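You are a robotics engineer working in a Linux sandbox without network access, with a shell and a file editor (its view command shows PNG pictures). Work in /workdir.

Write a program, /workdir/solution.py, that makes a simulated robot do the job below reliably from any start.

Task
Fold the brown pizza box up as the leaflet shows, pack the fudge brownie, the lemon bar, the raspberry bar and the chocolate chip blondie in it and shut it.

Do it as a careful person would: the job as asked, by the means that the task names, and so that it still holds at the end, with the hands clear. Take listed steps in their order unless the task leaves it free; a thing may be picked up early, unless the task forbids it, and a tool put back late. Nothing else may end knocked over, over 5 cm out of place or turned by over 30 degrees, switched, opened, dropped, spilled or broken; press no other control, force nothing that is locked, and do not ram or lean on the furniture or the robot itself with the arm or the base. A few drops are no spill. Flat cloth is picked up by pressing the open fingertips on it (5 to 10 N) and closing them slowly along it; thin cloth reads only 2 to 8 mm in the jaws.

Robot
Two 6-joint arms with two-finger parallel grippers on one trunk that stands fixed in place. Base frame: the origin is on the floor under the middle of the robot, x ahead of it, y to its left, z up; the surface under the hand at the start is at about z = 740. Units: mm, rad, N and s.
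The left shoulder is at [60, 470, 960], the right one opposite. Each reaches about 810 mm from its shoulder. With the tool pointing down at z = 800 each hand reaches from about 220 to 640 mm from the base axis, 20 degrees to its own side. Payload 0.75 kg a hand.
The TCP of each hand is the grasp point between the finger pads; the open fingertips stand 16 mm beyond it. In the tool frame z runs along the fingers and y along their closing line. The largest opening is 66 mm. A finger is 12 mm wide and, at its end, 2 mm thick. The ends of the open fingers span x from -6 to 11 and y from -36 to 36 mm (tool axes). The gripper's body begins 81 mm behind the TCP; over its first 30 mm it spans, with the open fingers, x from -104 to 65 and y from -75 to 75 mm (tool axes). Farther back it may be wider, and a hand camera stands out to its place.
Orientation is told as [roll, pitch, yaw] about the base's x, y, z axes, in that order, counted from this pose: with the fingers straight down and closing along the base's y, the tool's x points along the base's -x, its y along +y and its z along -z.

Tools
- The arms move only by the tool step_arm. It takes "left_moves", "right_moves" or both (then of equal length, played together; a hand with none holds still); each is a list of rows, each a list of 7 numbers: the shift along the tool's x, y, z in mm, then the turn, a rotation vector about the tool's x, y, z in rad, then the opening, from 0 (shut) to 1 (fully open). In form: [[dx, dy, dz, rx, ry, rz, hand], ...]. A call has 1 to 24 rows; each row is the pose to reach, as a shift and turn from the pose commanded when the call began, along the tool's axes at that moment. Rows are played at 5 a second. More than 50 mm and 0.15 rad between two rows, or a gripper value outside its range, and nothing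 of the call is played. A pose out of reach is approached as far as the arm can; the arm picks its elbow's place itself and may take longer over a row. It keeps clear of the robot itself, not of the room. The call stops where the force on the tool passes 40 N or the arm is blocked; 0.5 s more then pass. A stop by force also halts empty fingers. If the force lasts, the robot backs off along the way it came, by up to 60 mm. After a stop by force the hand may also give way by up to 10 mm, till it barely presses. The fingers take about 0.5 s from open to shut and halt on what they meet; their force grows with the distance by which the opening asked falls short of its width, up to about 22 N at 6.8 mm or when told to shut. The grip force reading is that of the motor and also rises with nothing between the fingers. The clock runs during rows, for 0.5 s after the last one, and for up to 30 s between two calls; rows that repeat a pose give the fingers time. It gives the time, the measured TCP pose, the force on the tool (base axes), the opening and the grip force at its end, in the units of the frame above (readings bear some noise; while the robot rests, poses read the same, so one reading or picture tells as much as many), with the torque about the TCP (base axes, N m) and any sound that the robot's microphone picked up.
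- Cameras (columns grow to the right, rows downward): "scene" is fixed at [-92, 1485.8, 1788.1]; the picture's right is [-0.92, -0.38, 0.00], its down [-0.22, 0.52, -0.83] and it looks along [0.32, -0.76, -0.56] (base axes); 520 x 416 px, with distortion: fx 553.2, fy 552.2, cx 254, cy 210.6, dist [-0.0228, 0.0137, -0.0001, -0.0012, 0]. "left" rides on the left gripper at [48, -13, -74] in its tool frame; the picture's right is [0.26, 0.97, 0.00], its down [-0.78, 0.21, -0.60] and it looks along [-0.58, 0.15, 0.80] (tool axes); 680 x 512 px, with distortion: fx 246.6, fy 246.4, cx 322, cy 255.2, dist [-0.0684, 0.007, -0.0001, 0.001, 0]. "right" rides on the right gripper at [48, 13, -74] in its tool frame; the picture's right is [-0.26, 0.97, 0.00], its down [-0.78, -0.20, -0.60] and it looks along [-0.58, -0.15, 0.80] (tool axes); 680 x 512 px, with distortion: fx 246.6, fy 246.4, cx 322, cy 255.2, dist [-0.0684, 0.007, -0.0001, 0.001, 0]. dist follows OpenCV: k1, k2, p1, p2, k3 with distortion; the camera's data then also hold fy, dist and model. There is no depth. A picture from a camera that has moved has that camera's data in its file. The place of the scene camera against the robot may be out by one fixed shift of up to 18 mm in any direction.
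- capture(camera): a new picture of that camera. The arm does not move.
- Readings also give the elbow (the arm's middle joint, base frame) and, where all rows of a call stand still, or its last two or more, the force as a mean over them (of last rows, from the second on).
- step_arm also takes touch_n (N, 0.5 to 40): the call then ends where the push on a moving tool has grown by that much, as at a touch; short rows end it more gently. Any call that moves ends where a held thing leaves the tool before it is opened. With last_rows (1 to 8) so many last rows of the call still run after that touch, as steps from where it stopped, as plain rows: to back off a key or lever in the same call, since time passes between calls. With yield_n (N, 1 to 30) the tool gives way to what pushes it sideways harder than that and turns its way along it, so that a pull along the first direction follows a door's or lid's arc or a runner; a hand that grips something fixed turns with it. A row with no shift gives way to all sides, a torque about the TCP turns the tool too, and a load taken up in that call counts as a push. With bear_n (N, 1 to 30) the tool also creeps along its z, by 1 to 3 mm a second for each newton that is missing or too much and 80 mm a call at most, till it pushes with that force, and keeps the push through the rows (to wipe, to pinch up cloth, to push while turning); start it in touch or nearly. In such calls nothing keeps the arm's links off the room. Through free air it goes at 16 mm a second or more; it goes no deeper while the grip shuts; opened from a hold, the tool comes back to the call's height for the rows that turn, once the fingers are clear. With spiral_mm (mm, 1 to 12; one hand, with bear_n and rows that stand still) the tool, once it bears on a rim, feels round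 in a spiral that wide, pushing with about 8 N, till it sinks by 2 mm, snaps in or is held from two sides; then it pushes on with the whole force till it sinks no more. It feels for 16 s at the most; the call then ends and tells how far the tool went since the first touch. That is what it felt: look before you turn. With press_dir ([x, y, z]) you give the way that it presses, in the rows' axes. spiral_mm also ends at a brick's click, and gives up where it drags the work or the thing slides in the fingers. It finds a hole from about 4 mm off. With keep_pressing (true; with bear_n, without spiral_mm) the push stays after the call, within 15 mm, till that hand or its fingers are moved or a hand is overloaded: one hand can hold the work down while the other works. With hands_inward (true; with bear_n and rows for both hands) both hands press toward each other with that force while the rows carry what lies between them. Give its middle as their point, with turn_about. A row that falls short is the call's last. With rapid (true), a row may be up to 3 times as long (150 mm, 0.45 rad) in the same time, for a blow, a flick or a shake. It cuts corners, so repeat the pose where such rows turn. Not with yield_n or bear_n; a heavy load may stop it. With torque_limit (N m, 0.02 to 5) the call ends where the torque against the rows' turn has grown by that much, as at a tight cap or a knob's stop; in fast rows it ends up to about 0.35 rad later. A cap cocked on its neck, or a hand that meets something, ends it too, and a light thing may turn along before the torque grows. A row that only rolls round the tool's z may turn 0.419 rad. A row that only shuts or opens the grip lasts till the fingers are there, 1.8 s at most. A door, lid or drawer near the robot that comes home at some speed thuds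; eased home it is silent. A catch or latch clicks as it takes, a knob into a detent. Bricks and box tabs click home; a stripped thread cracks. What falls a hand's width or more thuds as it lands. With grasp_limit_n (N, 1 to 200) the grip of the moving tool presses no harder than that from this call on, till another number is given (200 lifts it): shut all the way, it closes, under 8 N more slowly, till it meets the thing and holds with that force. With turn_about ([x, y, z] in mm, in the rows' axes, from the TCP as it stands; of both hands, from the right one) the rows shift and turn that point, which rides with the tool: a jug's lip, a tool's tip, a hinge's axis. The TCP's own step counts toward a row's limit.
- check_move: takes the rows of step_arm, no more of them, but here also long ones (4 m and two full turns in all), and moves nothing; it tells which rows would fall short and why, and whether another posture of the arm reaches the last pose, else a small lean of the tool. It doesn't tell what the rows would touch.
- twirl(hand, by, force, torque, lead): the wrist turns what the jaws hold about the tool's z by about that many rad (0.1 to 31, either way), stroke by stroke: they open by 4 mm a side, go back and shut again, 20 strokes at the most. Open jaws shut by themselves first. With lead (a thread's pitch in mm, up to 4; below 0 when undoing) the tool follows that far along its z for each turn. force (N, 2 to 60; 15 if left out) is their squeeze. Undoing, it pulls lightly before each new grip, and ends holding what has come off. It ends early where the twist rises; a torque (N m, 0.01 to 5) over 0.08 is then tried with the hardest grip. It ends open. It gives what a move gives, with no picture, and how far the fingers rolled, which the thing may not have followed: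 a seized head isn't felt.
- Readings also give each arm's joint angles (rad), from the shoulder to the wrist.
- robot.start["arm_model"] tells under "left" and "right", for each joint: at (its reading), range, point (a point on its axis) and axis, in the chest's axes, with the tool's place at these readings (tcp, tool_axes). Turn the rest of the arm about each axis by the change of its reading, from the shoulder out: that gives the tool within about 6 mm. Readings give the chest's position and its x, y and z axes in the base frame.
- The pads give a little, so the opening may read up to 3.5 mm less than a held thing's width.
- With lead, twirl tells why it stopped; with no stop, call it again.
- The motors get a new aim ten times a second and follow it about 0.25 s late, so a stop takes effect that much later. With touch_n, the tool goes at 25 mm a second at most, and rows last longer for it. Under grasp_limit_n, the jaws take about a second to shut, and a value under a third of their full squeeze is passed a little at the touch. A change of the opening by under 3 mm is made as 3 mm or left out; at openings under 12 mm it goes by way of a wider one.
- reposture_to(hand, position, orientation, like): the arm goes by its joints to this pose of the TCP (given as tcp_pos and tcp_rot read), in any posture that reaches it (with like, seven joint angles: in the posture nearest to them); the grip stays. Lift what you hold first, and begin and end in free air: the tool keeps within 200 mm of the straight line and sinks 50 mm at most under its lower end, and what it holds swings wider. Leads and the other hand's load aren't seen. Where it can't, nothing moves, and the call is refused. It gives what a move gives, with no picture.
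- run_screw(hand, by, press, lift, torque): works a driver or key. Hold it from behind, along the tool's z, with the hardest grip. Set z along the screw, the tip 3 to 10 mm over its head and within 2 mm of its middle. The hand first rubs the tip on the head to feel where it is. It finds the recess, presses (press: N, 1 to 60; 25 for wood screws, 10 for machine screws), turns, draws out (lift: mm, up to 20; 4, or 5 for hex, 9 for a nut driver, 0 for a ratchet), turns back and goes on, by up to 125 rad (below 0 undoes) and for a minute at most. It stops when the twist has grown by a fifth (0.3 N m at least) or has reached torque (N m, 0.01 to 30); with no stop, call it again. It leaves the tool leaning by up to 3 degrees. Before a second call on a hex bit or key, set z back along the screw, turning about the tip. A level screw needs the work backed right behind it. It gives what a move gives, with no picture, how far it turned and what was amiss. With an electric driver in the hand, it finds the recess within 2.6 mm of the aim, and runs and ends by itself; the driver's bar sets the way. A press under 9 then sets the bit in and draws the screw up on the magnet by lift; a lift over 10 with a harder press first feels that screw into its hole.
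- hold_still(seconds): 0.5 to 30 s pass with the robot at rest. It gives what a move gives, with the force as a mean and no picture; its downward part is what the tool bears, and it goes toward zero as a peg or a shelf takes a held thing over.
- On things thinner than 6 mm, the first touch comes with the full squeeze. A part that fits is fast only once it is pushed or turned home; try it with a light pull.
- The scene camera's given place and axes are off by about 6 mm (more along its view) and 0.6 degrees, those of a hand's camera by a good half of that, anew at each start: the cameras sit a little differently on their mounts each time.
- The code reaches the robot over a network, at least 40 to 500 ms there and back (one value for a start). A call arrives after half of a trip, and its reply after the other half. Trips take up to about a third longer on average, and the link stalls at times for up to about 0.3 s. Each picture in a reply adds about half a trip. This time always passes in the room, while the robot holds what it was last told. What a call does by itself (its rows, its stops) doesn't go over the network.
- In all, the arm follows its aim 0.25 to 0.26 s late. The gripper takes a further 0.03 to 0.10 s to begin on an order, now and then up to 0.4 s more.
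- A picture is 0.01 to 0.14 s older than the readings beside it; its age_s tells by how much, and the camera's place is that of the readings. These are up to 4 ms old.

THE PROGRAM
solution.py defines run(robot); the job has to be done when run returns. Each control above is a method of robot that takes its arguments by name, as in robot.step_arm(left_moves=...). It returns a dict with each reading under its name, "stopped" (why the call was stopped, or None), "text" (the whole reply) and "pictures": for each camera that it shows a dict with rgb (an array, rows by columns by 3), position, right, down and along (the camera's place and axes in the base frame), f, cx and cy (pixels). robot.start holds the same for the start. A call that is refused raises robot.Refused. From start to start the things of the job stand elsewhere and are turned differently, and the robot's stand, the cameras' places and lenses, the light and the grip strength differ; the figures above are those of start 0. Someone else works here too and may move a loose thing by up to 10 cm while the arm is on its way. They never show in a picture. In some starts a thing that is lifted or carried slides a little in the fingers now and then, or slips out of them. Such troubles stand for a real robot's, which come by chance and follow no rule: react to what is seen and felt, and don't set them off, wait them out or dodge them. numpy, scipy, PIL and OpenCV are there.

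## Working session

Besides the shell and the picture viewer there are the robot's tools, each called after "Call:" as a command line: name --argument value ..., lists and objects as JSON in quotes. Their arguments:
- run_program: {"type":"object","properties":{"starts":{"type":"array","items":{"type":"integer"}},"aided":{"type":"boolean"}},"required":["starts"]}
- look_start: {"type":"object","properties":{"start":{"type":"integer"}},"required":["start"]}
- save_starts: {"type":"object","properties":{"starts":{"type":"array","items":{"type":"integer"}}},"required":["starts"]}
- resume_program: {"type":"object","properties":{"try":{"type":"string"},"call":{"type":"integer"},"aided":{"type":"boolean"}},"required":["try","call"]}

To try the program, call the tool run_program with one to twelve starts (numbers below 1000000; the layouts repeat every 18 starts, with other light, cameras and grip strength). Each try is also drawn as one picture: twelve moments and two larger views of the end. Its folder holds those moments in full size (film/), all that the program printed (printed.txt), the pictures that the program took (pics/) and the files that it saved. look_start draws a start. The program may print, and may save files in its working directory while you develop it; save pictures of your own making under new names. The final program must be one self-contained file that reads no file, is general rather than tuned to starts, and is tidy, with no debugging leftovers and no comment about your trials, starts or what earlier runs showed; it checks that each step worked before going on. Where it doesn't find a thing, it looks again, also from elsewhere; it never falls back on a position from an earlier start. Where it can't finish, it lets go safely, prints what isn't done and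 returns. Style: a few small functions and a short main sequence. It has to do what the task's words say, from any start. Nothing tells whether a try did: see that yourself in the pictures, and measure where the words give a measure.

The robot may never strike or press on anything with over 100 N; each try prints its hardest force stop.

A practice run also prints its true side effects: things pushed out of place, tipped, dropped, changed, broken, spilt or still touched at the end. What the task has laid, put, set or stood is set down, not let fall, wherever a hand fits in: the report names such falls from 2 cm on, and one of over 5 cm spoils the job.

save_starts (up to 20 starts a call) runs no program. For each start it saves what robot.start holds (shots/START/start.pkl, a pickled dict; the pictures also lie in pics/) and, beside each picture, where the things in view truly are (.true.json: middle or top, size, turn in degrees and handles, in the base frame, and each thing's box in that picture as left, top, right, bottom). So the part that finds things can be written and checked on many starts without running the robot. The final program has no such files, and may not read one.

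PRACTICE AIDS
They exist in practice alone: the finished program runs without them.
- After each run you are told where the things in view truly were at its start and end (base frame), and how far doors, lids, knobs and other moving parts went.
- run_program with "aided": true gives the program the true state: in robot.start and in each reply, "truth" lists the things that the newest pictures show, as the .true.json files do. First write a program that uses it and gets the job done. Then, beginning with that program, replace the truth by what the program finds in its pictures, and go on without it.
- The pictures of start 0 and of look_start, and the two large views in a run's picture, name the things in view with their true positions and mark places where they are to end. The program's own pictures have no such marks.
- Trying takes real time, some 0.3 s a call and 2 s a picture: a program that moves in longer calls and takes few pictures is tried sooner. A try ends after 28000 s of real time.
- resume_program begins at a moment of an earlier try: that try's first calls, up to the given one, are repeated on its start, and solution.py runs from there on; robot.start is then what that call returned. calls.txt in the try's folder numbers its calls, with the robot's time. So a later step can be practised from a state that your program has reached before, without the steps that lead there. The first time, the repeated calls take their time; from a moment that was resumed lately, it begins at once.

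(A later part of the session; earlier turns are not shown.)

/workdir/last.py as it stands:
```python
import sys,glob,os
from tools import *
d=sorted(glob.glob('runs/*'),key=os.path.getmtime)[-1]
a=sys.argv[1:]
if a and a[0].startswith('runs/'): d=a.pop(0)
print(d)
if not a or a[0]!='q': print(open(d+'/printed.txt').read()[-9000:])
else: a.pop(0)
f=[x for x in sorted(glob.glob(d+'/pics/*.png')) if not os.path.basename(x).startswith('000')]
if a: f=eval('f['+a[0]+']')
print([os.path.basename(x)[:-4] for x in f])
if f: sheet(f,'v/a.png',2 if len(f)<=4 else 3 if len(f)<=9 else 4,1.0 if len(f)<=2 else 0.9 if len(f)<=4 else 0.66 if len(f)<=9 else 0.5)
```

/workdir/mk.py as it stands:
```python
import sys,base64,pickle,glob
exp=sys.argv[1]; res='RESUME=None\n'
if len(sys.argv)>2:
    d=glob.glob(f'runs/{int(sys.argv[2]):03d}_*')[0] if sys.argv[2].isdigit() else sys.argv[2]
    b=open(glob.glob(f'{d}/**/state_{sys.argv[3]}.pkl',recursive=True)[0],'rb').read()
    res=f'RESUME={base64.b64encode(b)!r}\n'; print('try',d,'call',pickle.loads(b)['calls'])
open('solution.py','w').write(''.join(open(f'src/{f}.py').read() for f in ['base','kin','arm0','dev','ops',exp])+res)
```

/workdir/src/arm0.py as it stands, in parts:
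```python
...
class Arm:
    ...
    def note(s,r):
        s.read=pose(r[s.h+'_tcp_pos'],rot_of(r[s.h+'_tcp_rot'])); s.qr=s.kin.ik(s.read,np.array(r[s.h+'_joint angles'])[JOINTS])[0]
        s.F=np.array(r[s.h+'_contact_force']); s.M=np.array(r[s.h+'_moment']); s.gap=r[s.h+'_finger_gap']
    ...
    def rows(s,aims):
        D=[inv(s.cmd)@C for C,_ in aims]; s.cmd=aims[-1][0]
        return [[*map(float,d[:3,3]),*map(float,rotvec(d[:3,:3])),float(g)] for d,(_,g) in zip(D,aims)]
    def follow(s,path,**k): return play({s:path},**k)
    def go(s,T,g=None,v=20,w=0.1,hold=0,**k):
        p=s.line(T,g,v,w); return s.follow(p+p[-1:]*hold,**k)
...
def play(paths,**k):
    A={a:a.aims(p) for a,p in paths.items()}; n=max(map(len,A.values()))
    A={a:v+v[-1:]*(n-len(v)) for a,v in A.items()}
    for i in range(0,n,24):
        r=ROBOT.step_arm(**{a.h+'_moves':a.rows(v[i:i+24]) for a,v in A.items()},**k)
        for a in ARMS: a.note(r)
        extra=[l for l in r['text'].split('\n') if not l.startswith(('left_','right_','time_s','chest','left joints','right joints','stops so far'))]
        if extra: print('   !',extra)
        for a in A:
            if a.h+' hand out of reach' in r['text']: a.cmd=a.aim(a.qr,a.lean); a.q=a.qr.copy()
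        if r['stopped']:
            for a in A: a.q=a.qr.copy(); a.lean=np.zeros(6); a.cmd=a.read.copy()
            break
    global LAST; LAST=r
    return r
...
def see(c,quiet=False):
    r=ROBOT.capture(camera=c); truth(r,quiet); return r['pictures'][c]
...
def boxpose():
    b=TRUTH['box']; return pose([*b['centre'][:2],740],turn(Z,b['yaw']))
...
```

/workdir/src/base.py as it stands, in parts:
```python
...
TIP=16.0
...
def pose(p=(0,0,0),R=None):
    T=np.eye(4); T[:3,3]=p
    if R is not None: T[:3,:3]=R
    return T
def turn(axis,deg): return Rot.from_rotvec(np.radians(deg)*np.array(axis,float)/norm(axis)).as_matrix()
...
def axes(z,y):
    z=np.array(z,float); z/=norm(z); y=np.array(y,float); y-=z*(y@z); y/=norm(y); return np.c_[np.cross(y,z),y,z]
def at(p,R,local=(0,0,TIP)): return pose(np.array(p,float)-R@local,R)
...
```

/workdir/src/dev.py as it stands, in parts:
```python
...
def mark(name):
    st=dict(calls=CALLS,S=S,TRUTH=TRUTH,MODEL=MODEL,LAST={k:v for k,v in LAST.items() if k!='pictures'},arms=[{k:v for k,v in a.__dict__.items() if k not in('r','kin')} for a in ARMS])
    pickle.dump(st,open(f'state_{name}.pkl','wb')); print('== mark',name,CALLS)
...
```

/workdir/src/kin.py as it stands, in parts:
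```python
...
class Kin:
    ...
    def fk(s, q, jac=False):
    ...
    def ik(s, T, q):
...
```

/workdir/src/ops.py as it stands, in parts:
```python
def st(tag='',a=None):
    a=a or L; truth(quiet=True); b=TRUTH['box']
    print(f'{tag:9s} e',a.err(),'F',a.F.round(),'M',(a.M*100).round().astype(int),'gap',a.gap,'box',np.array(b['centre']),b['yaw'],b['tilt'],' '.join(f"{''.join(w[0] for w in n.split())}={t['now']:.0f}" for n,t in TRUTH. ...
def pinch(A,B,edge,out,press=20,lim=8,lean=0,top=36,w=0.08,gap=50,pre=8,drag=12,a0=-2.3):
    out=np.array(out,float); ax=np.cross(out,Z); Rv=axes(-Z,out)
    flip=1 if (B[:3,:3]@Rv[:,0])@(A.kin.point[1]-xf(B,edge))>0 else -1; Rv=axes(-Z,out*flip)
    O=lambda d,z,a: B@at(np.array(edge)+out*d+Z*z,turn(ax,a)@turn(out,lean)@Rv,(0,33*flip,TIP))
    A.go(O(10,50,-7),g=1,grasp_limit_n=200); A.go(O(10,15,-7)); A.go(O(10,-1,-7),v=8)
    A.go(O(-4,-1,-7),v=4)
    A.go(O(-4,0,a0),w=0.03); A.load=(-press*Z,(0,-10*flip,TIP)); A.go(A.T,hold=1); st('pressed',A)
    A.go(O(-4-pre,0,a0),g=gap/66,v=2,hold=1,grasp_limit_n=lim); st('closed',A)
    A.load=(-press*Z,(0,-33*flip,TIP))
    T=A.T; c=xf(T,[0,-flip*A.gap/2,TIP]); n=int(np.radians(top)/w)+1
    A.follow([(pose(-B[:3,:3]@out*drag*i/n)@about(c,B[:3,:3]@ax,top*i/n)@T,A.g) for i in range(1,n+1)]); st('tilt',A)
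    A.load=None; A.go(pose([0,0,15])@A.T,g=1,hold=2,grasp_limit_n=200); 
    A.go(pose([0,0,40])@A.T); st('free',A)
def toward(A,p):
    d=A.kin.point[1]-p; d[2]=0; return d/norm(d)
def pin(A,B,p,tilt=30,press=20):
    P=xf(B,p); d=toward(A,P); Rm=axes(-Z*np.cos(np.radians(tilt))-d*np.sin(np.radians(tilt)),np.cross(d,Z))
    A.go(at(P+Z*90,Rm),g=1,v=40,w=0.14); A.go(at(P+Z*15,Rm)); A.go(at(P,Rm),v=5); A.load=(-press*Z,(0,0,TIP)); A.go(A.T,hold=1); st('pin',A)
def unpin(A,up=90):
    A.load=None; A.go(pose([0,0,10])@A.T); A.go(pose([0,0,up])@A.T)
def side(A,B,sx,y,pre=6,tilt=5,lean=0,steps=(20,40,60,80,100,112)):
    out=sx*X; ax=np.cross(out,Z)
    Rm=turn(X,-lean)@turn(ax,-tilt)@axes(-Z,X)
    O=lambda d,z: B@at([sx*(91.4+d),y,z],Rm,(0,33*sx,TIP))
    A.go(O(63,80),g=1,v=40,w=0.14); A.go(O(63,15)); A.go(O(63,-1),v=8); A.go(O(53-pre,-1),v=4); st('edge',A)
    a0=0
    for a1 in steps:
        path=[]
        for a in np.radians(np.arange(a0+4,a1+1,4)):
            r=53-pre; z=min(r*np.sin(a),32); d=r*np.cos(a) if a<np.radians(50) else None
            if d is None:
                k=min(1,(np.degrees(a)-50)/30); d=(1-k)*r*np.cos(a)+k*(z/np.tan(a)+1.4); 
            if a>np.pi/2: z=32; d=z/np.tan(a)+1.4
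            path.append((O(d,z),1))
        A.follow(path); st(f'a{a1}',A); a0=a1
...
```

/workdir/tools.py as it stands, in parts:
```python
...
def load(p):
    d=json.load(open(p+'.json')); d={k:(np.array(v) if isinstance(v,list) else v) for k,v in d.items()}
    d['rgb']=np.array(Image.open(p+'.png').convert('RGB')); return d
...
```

```bash
cd /workdir; head -16 runs/015_start0/printed.txt | cut -c1-250; ls runs/015_start0/film
```

```text
  box [458.0, 199.0, 741.0] 17.0 tilt 0 {}
  box [458.0, 199.0, 741.0] 17.0 tilt 0 {}
pin       e [-0.5  0.6  9.5] F [ 9. 12. 30.] M [ 86  34 -19] gap 66.0 box [459. 201. 742.] 17.0 0 
   ! ['the right wrist leant on something, up to 32 N', 'hardest press of base, trunk or arm so far: 32 N', 'stopped in row 3 (right hand): the force on the tool passed its limit at 55 N (the readings are from after the stop) (hand on the other arm);
   ! ['left hand out of reach, approached as far as the arm can: row 1 (row 1: the arm would meet the other arm; short by 12.0 mm and 0.017 rad)', 'hardest press of base, trunk or arm so far: 32 N']
   ! ['left hand out of reach, approached as far as the arm can: row 1 (row 1: the arm would meet the other arm; short by 6.0 mm and 0.0 rad)', 'hardest press of base, trunk or arm so far: 32 N']
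edge      e [ 0. -0. -0.] F [-1.  1.  0.] M [-21  -6   1] gap 66.0 box [461. 200. 742.] 17.0 0 
   ! ['left hand out of reach, approached as far as the arm can: row 1 (row 1: the arm would meet the other arm; short by 37.0 mm and 0.017 rad)', 'hardest press of base, trunk or arm so far: 32 N']
a20       e [ 0. -0. -0.] F [-1.  2. -0.] M [-25  -7  -5] gap 66.0 box [461. 200. 742.] 17.0 0 
   ! ['left hand out of reach, approached as far as the arm can: row 1 (row 1: the arm would meet the other arm; short by 40.0 mm and 0.035 rad)', 'hardest press of base, trunk or arm so far: 32 N']
a40       e [ 0. -0. -0.] F [-1.  2.  0.] M [-21  -2   0] gap 66.0 box [461. 200. 742.] 17.0 0 
   ! ['left hand out of reach, approached as far as the arm can: row 1 (row 1: the arm would meet the other arm; short by 34.0 mm and 0.035 rad)', 'hardest press of base, trunk or arm so far: 32 N']
a60       e [ 0. -0. -0.] F [-1.  1. -0.] M [-17  -5   3] gap 66.0 box [461. 200. 742.] 17.0 0 
   ! ['left hand out of reach, approached as far as the arm can: row 1 (row 1: the arm would meet the other arm; short by 31.0 mm and 0.0 rad)', 'hardest press of base, trunk or arm so far: 32 N']
a80       e [ 0. -0. -0.] F [-0.  1.  0.] M [-18  -6  -2] gap 66.0 box [461. 200. 742.] 17.0 0 
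   ! ['left hand out of reach, approached as far as the arm can: row 1 (row 1: the arm would meet the other arm; short by 35.0 mm and 0.0 rad)', 'hardest press of base, trunk or arm so far: 32 N']
00_0s.png
01_6s.png
02_6s.png
03_12s.png
04_17s.png
05_42s.png
06_42s.png
07_47s.png
08_53s.png
09_58s.png
10_58s.png
11_63s.png
```

View /workdir/runs/015_start0/film.png

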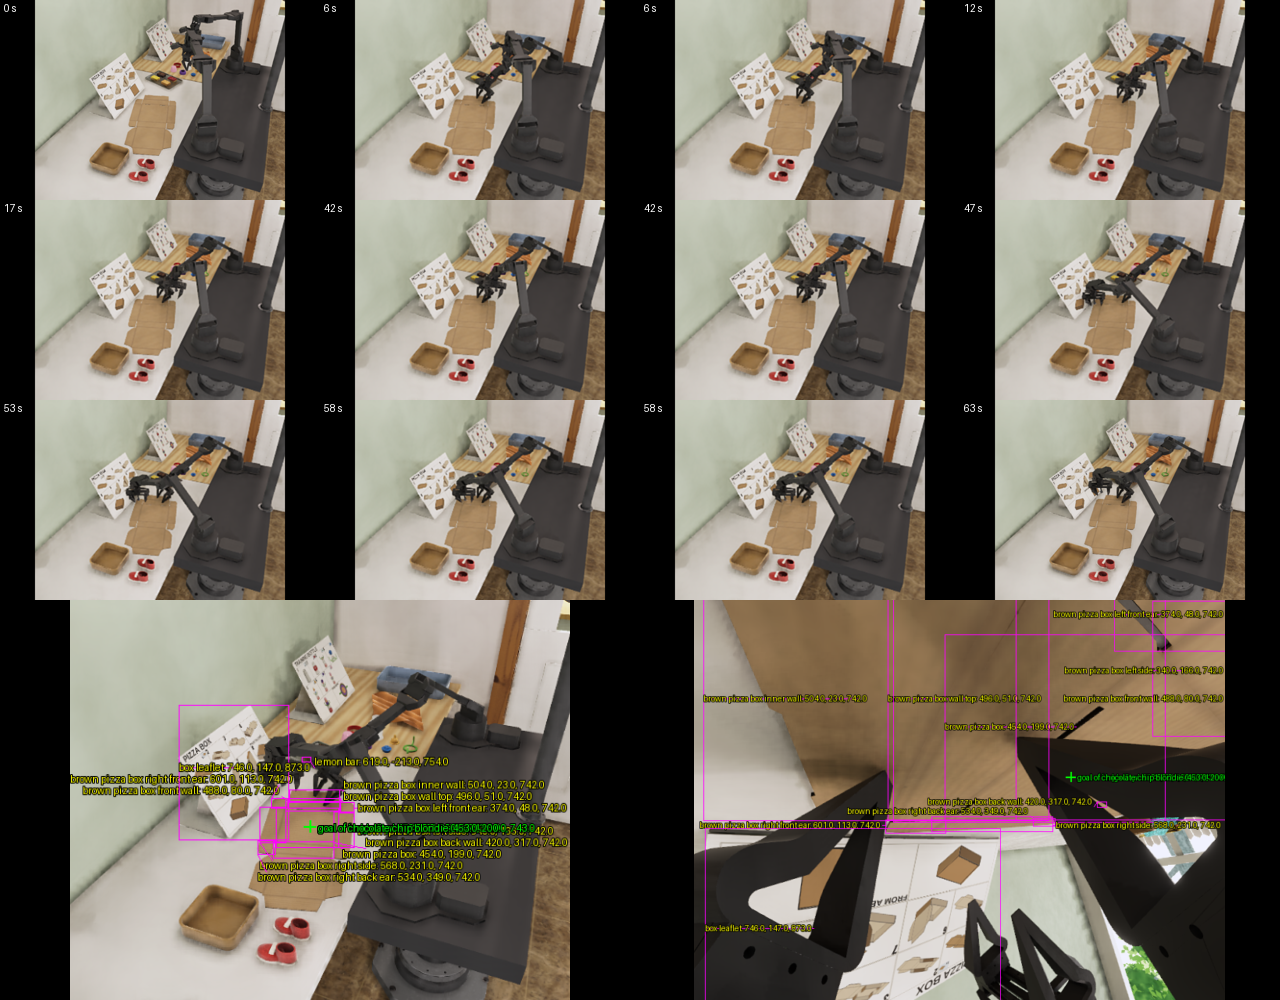

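```bash
cd /workdir
sed -i "s/'stops so far'/'stops so far','hardest press'/" src/arm0.py
python - <<'E'
s=open('/workdir/src/ops.py').read()
s=s[:s.index('def pinch')]+'''def toward(A,p):
    d=A.kin.point[1]-p; d[2]=0; return d/norm(d)
def frame(A,B,hinge,out):
    """x out of the box, z up, origin on the table under the hinge; f = side of the outer finger"""
    out=np.array(out,float); H=B@pose(hinge,np.c_[out,np.cross(Z,out),Z])
    f=1 if (H[:3,:3]@axes(-Z,X)[:,0])@toward(A,H[:3,3])>0 else -1
    def O(x,z,a,gap=66,finger=1): return H@at([x,0,z],turn(-Y,a)@axes(-Z,f*X),(0,f*finger*gap/2,TIP))
    return O,f
def lift(A,B,hinge,out,W,press=20,top=55,b1=6,pre=3,drag=8,n=12,lag=3.5,dbg=0):
    O,f=frame(A,B,hinge,out)
    A.go(O(W+10,50,-7),g=1,v=40,w=0.14,grasp_limit_n=200); A.go(O(W+10,12,-7)); A.load=(-5*Z,(0,33*f,TIP)); A.go(O(W+10,0,-7),v=6)
    A.go(O(W-5,0,-7),v=4); st('edge',A)
    A.go(O(W-5,0,-2.3),w=0.03); A.load=(-press*Z,(0,-10*f,TIP)); A.go(A.T,hold=1); st('pressed',A)
    b0=66-W; path=[]
    for i in range(n+1):
        t=i/n; th=np.radians(top*t); b=b0+(b1-b0)*t; e=np.array([W*np.cos(th)+b,W*np.sin(th)-2.7*(1-t)]); d=norm(e)
        path.append((O(-5-pre-drag*t-b,2.7,np.degrees(np.arctan2(e[1],e[0])),d,-1),(d-lag*(1-t))/66))
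    A.follow(path[:1]*2); A.load=(-press*Z,(0,-30*f,TIP))
    for i in range(1,n+1,dbg or n): A.follow(path[i:i+(dbg or n)]); st('lift',A)
    A.load=None; A.go(A.T,g=1,hold=1); A.go(pose([0,0,10])@A.T); A.go(pose([0,0,50])@A.T); st('free',A)
'''
open('/workdir/src/ops.py','w').write(s)
E
cat > src/e2.py <<'E'
def main():
    see('left'); R.go(pose([0,-120,0])@R.T,v=40)
    lift(L,boxpose(),[-91.4,40,0],-X,53,dbg=2); see('left')
    lift(L,boxpose(),[91.4,60,0],X,53,dbg=2); see('left'); mark('p1')
E
python mk.py e2
```

```text
(no output)
```

Call:
run_program --starts '[0]' --aided true

```text
start 0: the program ran to its end; ended at 45 s after 36 calls; force stops 1, the hardest at 48 N; side effects: bake box left side is still touched; picture: runs/016_start0/film.png
truly, at the start (base frame, mm): brown pizza box middle [458.0, 199.0, 741.0], turned 17.0 degrees; fudge brownie middle [595.0, -283.0, 754.0], turned 74.0 degrees; brown pizza box inside top [457.0, 201.0, 743.0], turned 17.0 degrees; lemon bar middle [619.0, -213.0, 754.0], turned 72.0 degrees; raspberry bar middle [491.0, -247.0, 754.0], turned 70.0 degrees; chocolate chip blondie middle [515.0, -177.0, 754.0], turned 68.0 degrees; brown pizza box left front ear middle [380.0, 48.0, 741.0], turned to -0.0 degrees (shut 90.0, open 0.0); brown pizza box left side middle [345.0, 165.0, 741.0], turned to 0.0 degrees (shut 90.0, open 0.0); brown pizza box front wall middle [493.0, 81.0, 741.0], turned to -0.0 degrees (shut 90.0, open 0.0); brown pizza box left back ear middle [309.0, 282.0, 741.0], turned to 0.0 degrees (shut 90.0, open 0.0); brown pizza box wall top middle [502.0, 52.0, 741.0], turned to -0.0 degrees (shut 90.0, open 0.0); brown pizza box inner wall middle [510.0, 24.0,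 741.0], turned to -0.0 degrees (shut 90.0, open 0.0); air vent middle [360.0, -395.0, 751.0], turned -90.0 degrees; bottle collar middle [450.0, -395.0, 752.0], turned -90.0 degrees; small baking sheet middle [555.0, -230.0, 746.0], turned 71.0 degrees; brown pizza box back wall middle [422.0, 317.0, 741.0], turned to -0.0 degrees (shut 90.0, open 0.0)
truly, at the end (base frame, mm): brown pizza box middle [656.0, 255.0, 821.0], turned 4.0 degrees; fudge brownie middle [595.0, -283.0, 754.0], turned 74.0 degrees; brown pizza box inside top [656.0, 256.0, 822.0], turned 4.0 degrees; lemon bar middle [619.0, -213.0, 754.0], turned 72.0 degrees; raspberry bar middle [491.0, -247.0, 754.0], turned 70.0 degrees; chocolate chip blondie middle [515.0, -177.0, 754.0], turned 68.0 degrees; brown pizza box left side middle [540.0, 248.0, 806.0], turned to 17.9 degrees (shut 90.0, open 0.0); brown pizza box left back ear middle [535.0, 370.0, 797.0], turned to 0.7 degrees (shut 90.0, open 0.0); brown pizza box left front ear middle [546.0, 126.0, 816.0], turned to 0.6 degrees (shut 90.0, open 0.0); brown pizza box back wall middle [651.0, 377.0, 812.0], turned to 0.8 degrees (shut 90.0, open 0.0); brown pizza box front wall middle [662.0, 132.0, 831.0], turned to 0.8 degrees (shut 90.0, open 0.0); brown pizza box left lid wing middle [539.0, 492.0, 785.0], turned to 1.4 degrees (shut 90.0, open 0.0); brown pizza box wall top middle [663.0, 102.0, 834.0], turned to 1.3 degrees (shut 90.0, open 0.0); brown pizza box lid middle [645.0, 495.0, 806.0], turned to 1.4 degrees (shut 90.0, open 0.0); brown pizza box inner wall middle [664.0, 73.0, 838.0], turned to 1.3 degrees (shut 90.0, open 0.0); brown pizza box right side middle [772.0, 262.0, 845.0], turned to 2.0 degrees (shut 90.0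, open 0.0)
truly, parts that move: brown pizza box left front ear turns from 90 (shut) to 0 (open) degrees: -0 at the start, -0 to 0.6 on the way, 0.6 at the end; brown pizza box left side turns from 90 (shut) to 0 (open) degrees: 0 at the start, 0 to 36.7 on the way, 17.9 at the end; brown pizza box front wall turns from 90 (shut) to 0 (open) degrees: -0 at the start, -0 to 8.5 on the way, 0.8 at the end; brown pizza box left back ear turns from 90 (shut) to 0 (open) degrees: 0 at the start, 0 to 0.7 on the way, 0.7 at the end; brown pizza box wall top turns from 90 (shut) to 0 (open) degrees: -0 at the start, -0 to 3 on the way, 1.3 at the end; brown pizza box inner wall turns from 90 (shut) to 0 (open) degrees: -0 at the start, -0 to 1.3 on the way, 1.3 at the end; brown pizza box back wall turns from 90 (shut) to 0 (open) degrees: -0 at the start, -3.3 to 10.9 on the way, 0.8 at the end; brown pizza box left lid wing turns from 90 (shut) to 0 (open) degrees: 0 at the start, 0 to 4.5 on the way, 1.4 at the end
-6.5  0.3 -0. ] F [-1. -3. 18.] M [  5 -63 -21] gap 62.4 box [462. 201. 741.] 17.0 0 
lift      e [-6.2  0.1  0. ] F [-4.  0. 22.] M [ 17 -59  -5] gap 59.8 box [462. 201. 741.] 17.0 0 
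lift      e [-6.5 -0.3  0.2] F [-6. -1. 24.] M [ 16 -47  -8] gap 58.5 box [462. 201. 741.] 17.0 0 
lift      e [-6.3 -0.9  0. ] F [-11.   2.  27.] M [ 20 -36  -2] gap 56.9 box [462. 201. 741.] 17.0 0 
lift      e [-4.8 -1.2 -0.9] F [-13.   5.  29.] M [ 22 -15   5] gap 51.7 box [462. 201. 741.] 17.0 0 
lift      e [-2.5 -1.2 -1.1] F [-15.   6.  32.] M [-4  5  6] gap 50.0 box [465. 200. 741.] 17.0 0 
   ! ['stopped in row 2 (left hand): the force on the tool passed its limit at 48 N (the readings are from after the stop); the commanded pose is now the measured one']
free      e [-0.1  0.5 -4. ] F [ 5. -2. -3.] M [-8 -6  4] gap 65.8 box [467. 202. 802.] 17.0 4 ls=1 bw=-3 l=-2
  box [467.0, 202.0, 803.0] 17.0 tilt 4 {'left side': 1.2, 'back wall': -3.3, 'lid': -2.0}
edge      e [ 1.8 -0.1  3. ] F [ 7. -2.  2.] M [11 -5 -8] gap 65.9 box [672. 278. 791.] 13.0 33 ls=32 fw=1 lbe=1 wt=1 bw=9 llw=4 l=5 rs=4
pressed   e [0.4 0.2 1.9] F [ 6. -2. 12.] M [ 20 -34  -1] gap 65.9 box [671. 277. 790.] 12.0 32 ls=32 fw=1 lbe=1 wt=1 bw=9 llw=4 l=5 rs=4
lift      e [-2.2  2.7 -2.2] F [11. -3.  8.] M [-14  16  13] gap 61.5 box [664. 274. 790.] 9.0 29 ls=24 fw=1 lbe=1 wt=1 iw=1 bw=6 llw=2 l=4 rs=3
lift      e [-4.7  3.9 -2.6] F [ 9. -3.  8.] M [-12  20   9] gap 61.4 box [652. 269. 785.] 7.0 24 ls=18 fw=1 lbe=1 wt=1 iw=1 bw=4 llw=1 l=4 rs=2
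lift      e [-6.6  4.2 -2.9] F [ 9. -3.  8.] M [-12  12  10] gap 58.0 box [650. 268. 785.] 7.0 24 ls=18 fw=1 lbe=1 wt=1 iw=1 bw=4 llw=1 l=4 rs=2
lift      e [-6.   5.1 -2.4] F [ 6. -2. 11.] M [-6  9 11] gap 57.9 box [650. 268. 785.] 6.0 24 lfe=1 ls=18 fw=1 lbe=1 wt=1 iw=1 bw=4 llw=1 l=4 rs=2
lift      e [-5.1  5.8 -2.2] F [ 0.  2. 16.] M [ 1 29 -4] gap 57.3 box [649. 268. 785.] 6.0 23 lfe=1 ls=18 fw=1 lbe=1 wt=1 iw=1 bw=4 llw=1 l=4 rs=2
lift      e [-4.3  6.  -2.2] F [-8.  7. 28.] M [14 61 -6] gap 56.1 box [649. 268. 785.] 6.0 23 lfe=1 ls=18 fw=1 lbe=1 wt=1 iw=1 bw=4 llw=1 l=4 rs=2
free      e [0.1 0.3 4.2] F [ 3. -1. -3.] M [1 1 0] gap 66.0 box [656. 255. 821.] 4.0 12 lfe=1 ls=18 fw=1 lbe=1 wt=1 iw=1 bw=1 llw=1 l=2 rs=2
  box [656.0, 255.0, 821.0] 4.0 tilt 12 {'left side': 17.9, 'left back ear': 0.7, 'left front ear': 0.6, 'back wall': 0.8, 'front wall': 0.8, 'left lid wing': 1.4, 'wall top': 1.3, 'lid': 1.5, 'inner wall': 1.3, 'right side': 2.0}
== mark p1 36
```

```bash
cd /workdir; head -11 runs/016_start0/printed.txt | cut -c1-200; python last.py q
```

```text
  box [458.0, 199.0, 741.0] 17.0 tilt 0 {}
  box [458.0, 199.0, 741.0] 17.0 tilt 0 {}
edge      e [-12.4  -0.   -1. ] F [-13.   3.  14.] M [-13  51 -17] gap 66.0 box [458. 199. 741.] 17.0 0 
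pressed   e [-3.7  1.1 -0.1] F [-1. -2. 23.] M [ 28 -58  -3] gap 65.8 box [463. 200. 741.] 17.0 0 
lift      e [-6.5  0.3 -0. ] F [-1. -3. 18.] M [  5 -63 -21] gap 62.4 box [462. 201. 741.] 17.0 0 
lift      e [-6.2  0.1  0. ] F [-4.  0. 22.] M [ 17 -59  -5] gap 59.8 box [462. 201. 741.] 17.0 0 
lift      e [-6.5 -0.3  0.2] F [-6. -1. 24.] M [ 16 -47  -8] gap 58.5 box [462. 201. 741.] 17.0 0 
lift      e [-6.3 -0.9  0. ] F [-11.   2.  27.] M [ 20 -36  -2] gap 56.9 box [462. 201. 741.] 17.0 0 
lift      e [-4.8 -1.2 -0.9] F [-13.   5.  29.] M [ 22 -15   5] gap 51.7 box [462. 201. 741.] 17.0 0 
lift      e [-2.5 -1.2 -1.1] F [-15.   6.  32.] M [-4  5  6] gap 50.0 box [465. 200. 741.] 17.0 0 
   ! ['stopped in row 2 (left hand): the force on the tool passed its limit at 48 N (the readings are from after the stop); the commanded pose is now the measured one']
runs/016_start0
['001_left', '023_left', '043_left']
```

View /workdir/v/a.png

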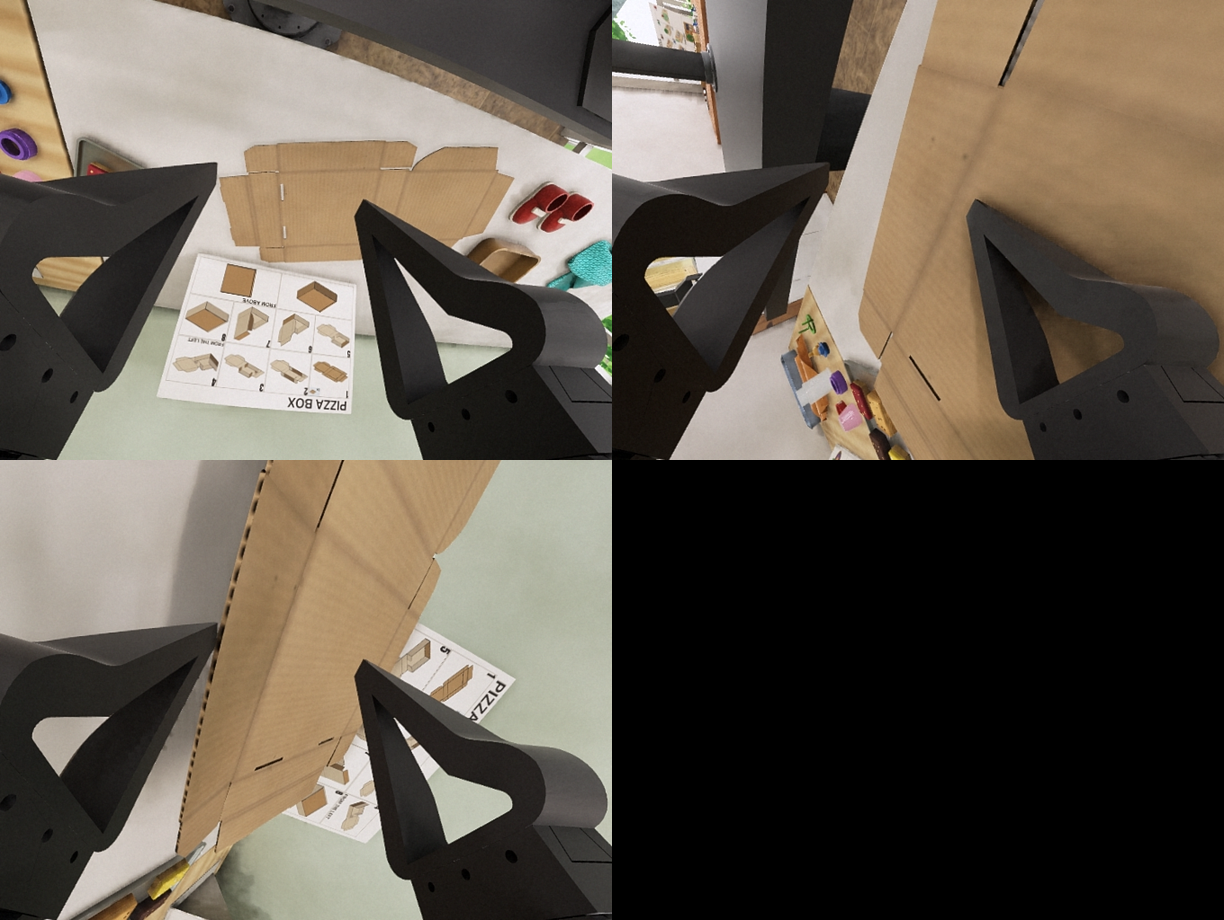

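```bash
cd /workdir
cat > src/e3.py <<'E'
def main():
    D=[]
    def cmd(a,q,hold=0):
        C=a.kin.fk(q); r=ROBOT.step_arm(left_moves=a.rows([(C,1.0)]*(1+hold))); a.note(r); D.append((q,a.qr.copy(),a.F,a.M))
    L.go(at([430,200,860],axes(-Z,X)),v=40); q0=L.kin.ik(L.cmd,L.q)[0]
    amp=np.array([15,50,30,20,20,20])/1000
    for u in list(np.linspace(0,1,7))+list(np.linspace(1,-1,17))+list(np.linspace(-1,1,17))+[1,1,0.5,0,0.5,1,0,1,-1,1,-0.3,1,-0.3,-0.3]: cmd(L,q0+u*amp)
    pickle.dump((q0,D),open('k.pkl','wb'))
E
python mk.py e3
```

```text
(no output)
```

Call:
run_program --starts '[0]' --aided true

```text
start 0: the program crashed; ended at 52 s after 51 calls; force stops 0; side effects: none; picture: runs/017_start0/film.png
truly, at the start (base frame, mm): brown pizza box middle [458.0, 199.0, 741.0], turned 17.0 degrees; fudge brownie middle [595.0, -283.0, 754.0], turned 74.0 degrees; brown pizza box inside top [457.0, 201.0, 743.0], turned 17.0 degrees; lemon bar middle [619.0, -213.0, 754.0], turned 72.0 degrees; raspberry bar middle [491.0, -247.0, 754.0], turned 70.0 degrees; chocolate chip blondie middle [515.0, -177.0, 754.0], turned 68.0 degrees; brown pizza box left front ear middle [380.0, 48.0, 741.0], turned to -0.0 degrees (shut 90.0, open 0.0); brown pizza box left side middle [345.0, 165.0, 741.0], turned to 0.0 degrees (shut 90.0, open 0.0); brown pizza box front wall middle [493.0, 81.0, 741.0], turned to -0.0 degrees (shut 90.0, open 0.0); brown pizza box left back ear middle [309.0, 282.0, 741.0], turned to 0.0 degrees (shut 90.0, open 0.0); brown pizza box wall top middle [502.0, 52.0, 741.0], turned to -0.0 degrees (shut 90.0, open 0.0); brown pizza box inner wall middle [510.0, 24.0, 741.0], turned to -0.0 degrees (shut 90.0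, open 0.0); air vent middle [360.0, -395.0, 751.0], turned -90.0 degrees; bottle collar middle [450.0, -395.0, 752.0], turned -90.0 degrees; small baking sheet middle [555.0, -230.0, 746.0], turned 71.0 degrees; brown pizza box back wall middle [422.0, 317.0, 741.0], turned to -0.0 degrees (shut 90.0, open 0.0)
truly, at the end (base frame, mm): brown pizza box middle [458.0, 199.0, 741.0], turned 17.0 degrees; fudge brownie middle [595.0, -283.0, 754.0], turned 74.0 degrees; brown pizza box inside top [457.0, 201.0, 743.0], turned 17.0 degrees; lemon bar middle [619.0, -213.0, 754.0], turned 72.0 degrees; raspberry bar middle [491.0, -247.0, 754.0], turned 70.0 degrees; chocolate chip blondie middle [515.0, -177.0, 754.0], turned 68.0 degrees; brown pizza box left side middle [345.0, 165.0, 741.0], turned to 0.0 degrees (shut 90.0, open 0.0); brown pizza box back wall middle [422.0, 317.0, 741.0], turned to -0.0 degrees (shut 90.0, open 0.0); brown pizza box left back ear middle [309.0, 282.0, 741.0], turned to 0.0 degrees (shut 90.0, open 0.0); brown pizza box front wall middle [493.0, 81.0, 741.0], turned to -0.0 degrees (shut 90.0, open 0.0); brown pizza box left front ear middle [380.0, 48.0, 741.0], turned to -0.0 degrees (shut 90.0, open 0.0); brown pizza box right side middle [571.0, 233.0, 741.0], turned to 0.0 degrees (shut 90.0, open 0.0); brown pizza box wall top middle [502.0, 52.0, 741.0], turned to -0.0 degrees (shut 90.0, open 0.0); brown pizza box right back ear middle [535.0, 350.0, 741.0], turned to 0.0 degrees (shut 90.0, open 0.0); brown pizza box inner wall middle [510.0, 24.0, 741.0], turned to -0.0 degrees (shut 90.0, open 0.0); brown pizza box right front ear middle [606.0, 116.0, 741.0], turned to -0.0 degrees (shut 90.0, open 0.0)
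truly, parts that move: brown pizza box left front ear turns from 90 (shut) to 0 (open) degrees: -0 at the start, -0 to -0 on the way, -0 at the end; brown pizza box left side turns from 90 (shut) to 0 (open) degrees: 0 at the start, 0 to 0 on the way, 0 at the end; brown pizza box front wall turns from 90 (shut) to 0 (open) degrees: -0 at the start, -0 to -0 on the way, -0 at the end; brown pizza box left back ear turns from 90 (shut) to 0 (open) degrees: 0 at the start, 0 to 0 on the way, 0 at the end; brown pizza box wall top turns from 90 (shut) to 0 (open) degrees: -0 at the start, -0 to -0 on the way, -0 at the end; brown pizza box inner wall turns from 90 (shut) to 0 (open) degrees: -0 at the start, -0 to -0 on the way, -0 at the end; brown pizza box back wall turns from 90 (shut) to 0 (open) degrees: -0 at the start, -0 to -0 on the way, -0 at the end; brown pizza box right side turns from 90 (shut) to 0 (open) degrees: 0 at the start, 0 to 0 on the way, 0 at the end
  box [458.0, 199.0, 741.0] 17.0 tilt 0 {}
Traceback (most recent call last):
  File "solution.py", line 143, in run
    main()
    ~~~~^^
  File "solution.py", line 173, in main
    for u in list(np.linspace(0,1,7))+list(np.linspace(1,-1,17))+list(np.linspace(-1,1,17))+[1,1,0.5,0,0.5,1,0,1,-1,1,-0.3,1,-0.3,-0.3]: cmd(L,q0+u*amp)
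                                                                                                                                         ~~~^^^^^^^^^^^^
  File "solution.py", line 170, in cmd
    C=a.kin.fk(q); r=ROBOT.step_arm(left_moves=a.rows([(C,1.0)]*(1+hold))); a.note(r); D.append((q,a.qr.copy(),a.F,a.M))
                     ~~~~~~~~~~~~~~^^^^^^^^^^^^^^^^^^^^^^^^^^^^^^^^^^^^^^^
  File "solution.py", line 128, in g
    r=f(**k); CALLS+=1; return r
Refused: row 1 steps farther than a row can; nothing moved
```

```bash
cd /workdir; python - <<'E'
import pickle,numpy as np,glob
np.set_printoptions(precision=1,suppress=True,linewidth=200)
q0,D=pickle.load(open(sorted(glob.glob('runs/*/**/k.pkl',recursive=True))[-1],'rb'))
for d in D: print(f'{(d[0]-q0)[1]*1000:6.1f}',(d[1]-q0)*1000,'e',(d[0]-d[1])*1000,d[2])
E
```

```text
Traceback (most recent call last):
  File "<stdin>", line 3, in <module>
ValueError: too many values to unpack (expected 2)
```

```bash
cd /workdir; sed -i 's/a.rows(\[(C,1.0)\]\*(1+hold))/a.rows([(C,1.0)] if norm(C[:3,3]-a.cmd[:3,3])<30 else [(between(a.cmd,C,t),1.0) for t in (.33,.67,1)])/' src/e3.py; python mk.py e3
```

```text
(no output)
```

Call:
run_program --starts '[0]' --aided true

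```text
start 0: the program ran to its end; ended at 60 s after 56 calls; force stops 0; side effects: none; picture: runs/018_start0/film.png
truly, at the start (base frame, mm): brown pizza box middle [458.0, 199.0, 741.0], turned 17.0 degrees; fudge brownie middle [595.0, -283.0, 754.0], turned 74.0 degrees; brown pizza box inside top [457.0, 201.0, 743.0], turned 17.0 degrees; lemon bar middle [619.0, -213.0, 754.0], turned 72.0 degrees; raspberry bar middle [491.0, -247.0, 754.0], turned 70.0 degrees; chocolate chip blondie middle [515.0, -177.0, 754.0], turned 68.0 degrees; brown pizza box left front ear middle [380.0, 48.0, 741.0], turned to -0.0 degrees (shut 90.0, open 0.0); brown pizza box left side middle [345.0, 165.0, 741.0], turned to 0.0 degrees (shut 90.0, open 0.0); brown pizza box front wall middle [493.0, 81.0, 741.0], turned to -0.0 degrees (shut 90.0, open 0.0); brown pizza box left back ear middle [309.0, 282.0, 741.0], turned to 0.0 degrees (shut 90.0, open 0.0); brown pizza box wall top middle [502.0, 52.0, 741.0], turned to -0.0 degrees (shut 90.0, open 0.0); brown pizza box inner wall middle [510.0, 24.0, 741.0], turned to -0.0 degrees (shut 90.0, open 0.0); air vent middle [360.0, -395.0, 751.0], turned -90.0 degrees; bottle collar middle [450.0, -395.0, 752.0], turned -90.0 degrees; small baking sheet middle [555.0, -230.0, 746.0], turned 71.0 degrees; brown pizza box back wall middle [422.0, 317.0, 741.0], turned to -0.0 degrees (shut 90.0, open 0.0)
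truly, at the end (base frame, mm): brown pizza box middle [458.0, 199.0, 741.0], turned 17.0 degrees; fudge brownie middle [595.0, -283.0, 754.0], turned 74.0 degrees; brown pizza box inside top [457.0, 201.0, 743.0], turned 17.0 degrees; lemon bar middle [619.0, -213.0, 754.0], turned 72.0 degrees; raspberry bar middle [491.0, -247.0, 754.0], turned 70.0 degrees; chocolate chip blondie middle [515.0, -177.0, 754.0], turned 68.0 degrees; brown pizza box left side middle [345.0, 165.0, 741.0], turned to 0.0 degrees (shut 90.0, open 0.0); brown pizza box back wall middle [422.0, 317.0, 741.0], turned to -0.0 degrees (shut 90.0, open 0.0); brown pizza box front wall middle [493.0, 81.0, 741.0], turned to -0.0 degrees (shut 90.0, open 0.0); brown pizza box left back ear middle [309.0, 282.0, 741.0], turned to 0.0 degrees (shut 90.0, open 0.0); brown pizza box right side middle [571.0, 233.0, 741.0], turned to 0.0 degrees (shut 90.0, open 0.0); brown pizza box left front ear middle [380.0, 48.0, 741.0], turned to -0.0 degrees (shut 90.0, open 0.0); brown pizza box wall top middle [502.0, 52.0, 741.0], turned to -0.0 degrees (shut 90.0, open 0.0); brown pizza box right back ear middle [535.0, 350.0, 741.0], turned to 0.0 degrees (shut 90.0, open 0.0); brown pizza box right front ear middle [606.0, 116.0, 741.0], turned to -0.0 degrees (shut 90.0, open 0.0); brown pizza box inner wall middle [510.0, 24.0, 741.0], turned to -0.0 degrees (shut 90.0, open 0.0)
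truly, parts that move: brown pizza box left front ear turns from 90 (shut) to 0 (open) degrees: -0 at the start, -0 to -0 on the way, -0 at the end; brown pizza box left side turns from 90 (shut) to 0 (open) degrees: 0 at the start, 0 to 0 on the way, 0 at the end; brown pizza box front wall turns from 90 (shut) to 0 (open) degrees: -0 at the start, -0 to -0 on the way, -0 at the end; brown pizza box left back ear turns from 90 (shut) to 0 (open) degrees: 0 at the start, 0 to 0 on the way, 0 at the end; brown pizza box wall top turns from 90 (shut) to 0 (open) degrees: -0 at the start, -0 to -0 on the way, -0 at the end; brown pizza box inner wall turns from 90 (shut) to 0 (open) degrees: -0 at the start, -0 to -0 on the way, -0 at the end; brown pizza box back wall turns from 90 (shut) to 0 (open) degrees: -0 at the start, -0 to -0 on the way, -0 at the end; brown pizza box right side turns from 90 (shut) to 0 (open) degrees: 0 at the start, 0 to 0 on the way, 0 at the end
  box [458.0, 199.0, 741.0] 17.0 tilt 0 {}
```

```bash
cd /workdir; python - <<'E'
import pickle,numpy as np,glob
np.set_printoptions(precision=0,suppress=True,linewidth=200)
q0,D=pickle.load(open(sorted(glob.glob('runs/*/**/k.pkl',recursive=True))[-1],'rb'))
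for d in D: print(f'{(d[0]-q0)[1]*1000:4.0f}',np.round((d[1]-q0)*1000).astype(int),'e',np.round((d[0]-d[1])*1000).astype(int),np.round(d[2]).astype(int))
E
```

```text
   0 [ 6 -4 -8  1  8  1] e [-6  4  8 -1 -8 -1] [0 0 2]
   8 [ 6  5 -6  4  8  0] e [-3  3 11 -1 -5  3] [0 1 0]
  17 [ 5 11  2  7  9  4] e [ 0  5  8  0 -3  3] [-1  0  0]
  25 [ 7 18  7  8 14  4] e [ 1  7  8  2 -4  6] [1 0 2]
  33 [ 7 25 15 19 13  5] e [ 3  8  5 -5  0  9] [1 0 1]
  42 [11 37 17 19 17  9] e [ 1  4  8 -2  0  8] [0 1 0]
  50 [13 42 28 21 18 18] e [ 2  8  2 -1  2  2] [0 0 1]
  50 [14 43 28 21 19 20] e [ 1  7  2 -1  1  0] [-1  0  1]
  44 [13 43 28 23 21 18] e [ 0  0 -2 -5 -4 -1] [-2  2  0]
  37 [12 44 27 23 20 11] e [-1 -7 -4 -8 -5  4] [ 0 -1  0]
  31 [11 43 25 20 19 12] e [ -1 -11  -7  -8  -7   0] [-2  2 -1]
  25 [ 8 44 22 16 20  5] e [ -1 -19  -7  -6 -10   5] [-1  1  0]
  19 [ 8 43 19 13 18  5] e [ -2 -24  -8  -6 -11   2] [-1  2 -1]
  13 [ 5 43 16 10 17  4] e [ -1 -30  -9  -5 -12   1] [-1  0 -1]
   6 [ 2 39 15  9 14  1] e [  0 -33 -11  -7 -11   1] [ 0  1 -2]
   0 [ 0 32  9  3  8 -4] e [  0 -32  -9  -3  -8   4] [ 1 -2 -2]
  -6 [-3 26  6  2  4 -8] e [  1 -32 -10  -5  -7   6] [ 1  0 -2]
 -13 [-3 24 -1  1  3 -8] e [ -1 -37  -7  -6  -8   3] [ 0  0 -3]
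 -19 [-4 15 -7 -3 -3 -7] e [ -2 -34  -4  -5  -5   0] [ 1 -1 -1]
 -25 [-7  9 -8 -3 -3 -8] e [ -1 -34  -7  -7  -7  -2] [ 1  0 -2]
 -31 [-10   7 -15  -3  -5 -19] e [  1 -38  -3 -10  -8   6] [-1  0 -3]
 -37 [-11   0 -18 -12  -4 -16] e [  0 -37  -4  -3 -11   1] [ 2 -1 -2]
 -44 [-16 -12 -16 -10  -8 -21] e [  2 -32 -10  -7 -10   4] [ 1 -1 -1]
 -50 [-16 -17 -20 -14 -13 -27] e [  1 -33 -10  -6  -7   7] [ 0  0 -2]
 -50 [-16 -18 -19 -13 -15 -27] e [  1 -32 -11  -7  -5   7] [ 0  0 -2]
 -44 [-16 -19 -21 -14 -19 -27] e [  3 -25  -6  -4   2   9] [ 1 -2  0]
 -37 [-16 -19 -20 -12 -16 -18] e [  4 -19  -2  -3   1   3] [ 1  0 -1]
 -31 [-14 -18 -22 -12 -11 -18] e [  5 -13   4  -1  -1   6] [3 0 0]
 -25 [-12 -19 -20  -9  -9 -16] e [ 4 -6  5 -1 -1  6] [2 0 1]
 -19 [ -8 -18 -13  -4  -5 -14] e [ 3  0  2 -3 -3  7] [0 0 0]
 -13 [ -7 -18 -10  -3  -6 -14] e [ 3  6  3 -2  1  9] [1 0 1]
  -6 [ -6 -14  -7  -1  -2  -5] e [ 4  8  4 -2 -1  3] [0 0 0]
   0 [-3 -9 -6 -1  3 -3] e [ 3  9  6  1 -3  3] [1 0 1]
   6 [-1 -4  1  1  2 -4] e [ 2 10  3  1  1  7] [ 2 -1  1]
  13 [3 4 2 6 6 4] e [ 1  9  5 -1 -1  1] [ 2 -1  1]
  19 [ 5 10  8  7  8  2] e [ 0  8  4  0 -1  5] [0 0 1]
  25 [ 7 16 13  8  9  4] e [1 9 2 2 1 6] [1 0 1]
  31 [ 7 24 15 15 13  5] e [ 2  7  4 -2 -1  7] [0 0 0]
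  37 [ 9 32 15 14 18  6] e [ 2  6  8  1 -3  9] [0 0 1]
  44 [10 38 18 19 21 13] e [ 3  6  8 -1 -4  4] [0 0 1]
  50 [13 44 21 20 23 14] e [ 2  6  9  0 -3  6] [ 0 -1  1]
  50 [13 44 22 22 23 14] e [ 2  6  8 -2 -3  6] [ 1 -1  0]
  50 [13 45 21 20 25 15] e [ 2  5  9  0 -5  5] [0 0 1]
  25 [10 46 19 16 22 13] e [ -2 -21  -4  -6 -12  -3] [-1  1 -2]
   0 [ 1 33 10  4 11  1] e [ -1 -33 -10  -4 -11  -1] [ 0  0 -2]
  25 [ 5 32 12 10 13  2] e [ 2 -7  3  0 -3  8] [ 2 -1  0]
  50 [11 38 29 24 18 11] e [ 4 12  1 -4  2  9] [0 0 1]
   0 [ 2 33 13  5 10 -2] e [ -2 -33 -13  -5 -10   2] [ 0  0 -3]
  50 [13 43 24 17 16 16] e [2 7 6 3 4 4] [1 0 1]
 -50 [-13 -12 -25 -12  -7 -20] e [ -2 -38  -5  -8 -13   0] [ 0  0 -2]
  50 [14 45 17 19 25 17] e [ 1  5 13  1 -5  3] [0 0 1]
 -15 [-4 19  2  0  0 -5] e [ -1 -34 -11  -6  -6  -1] [ 0 -1 -1]
  50 [11 45 21 23 22 11] e [ 4  5  9 -3 -2  9] [0 0 1]
 -15 [-6 23 -6  2  7 -9] e [  1 -38  -3  -8 -13   3] [ 0  1 -3]
 -15 [-5 21 -6  0  5 -8] e [  1 -36  -3  -6 -11   2] [ 0  0 -2]
```

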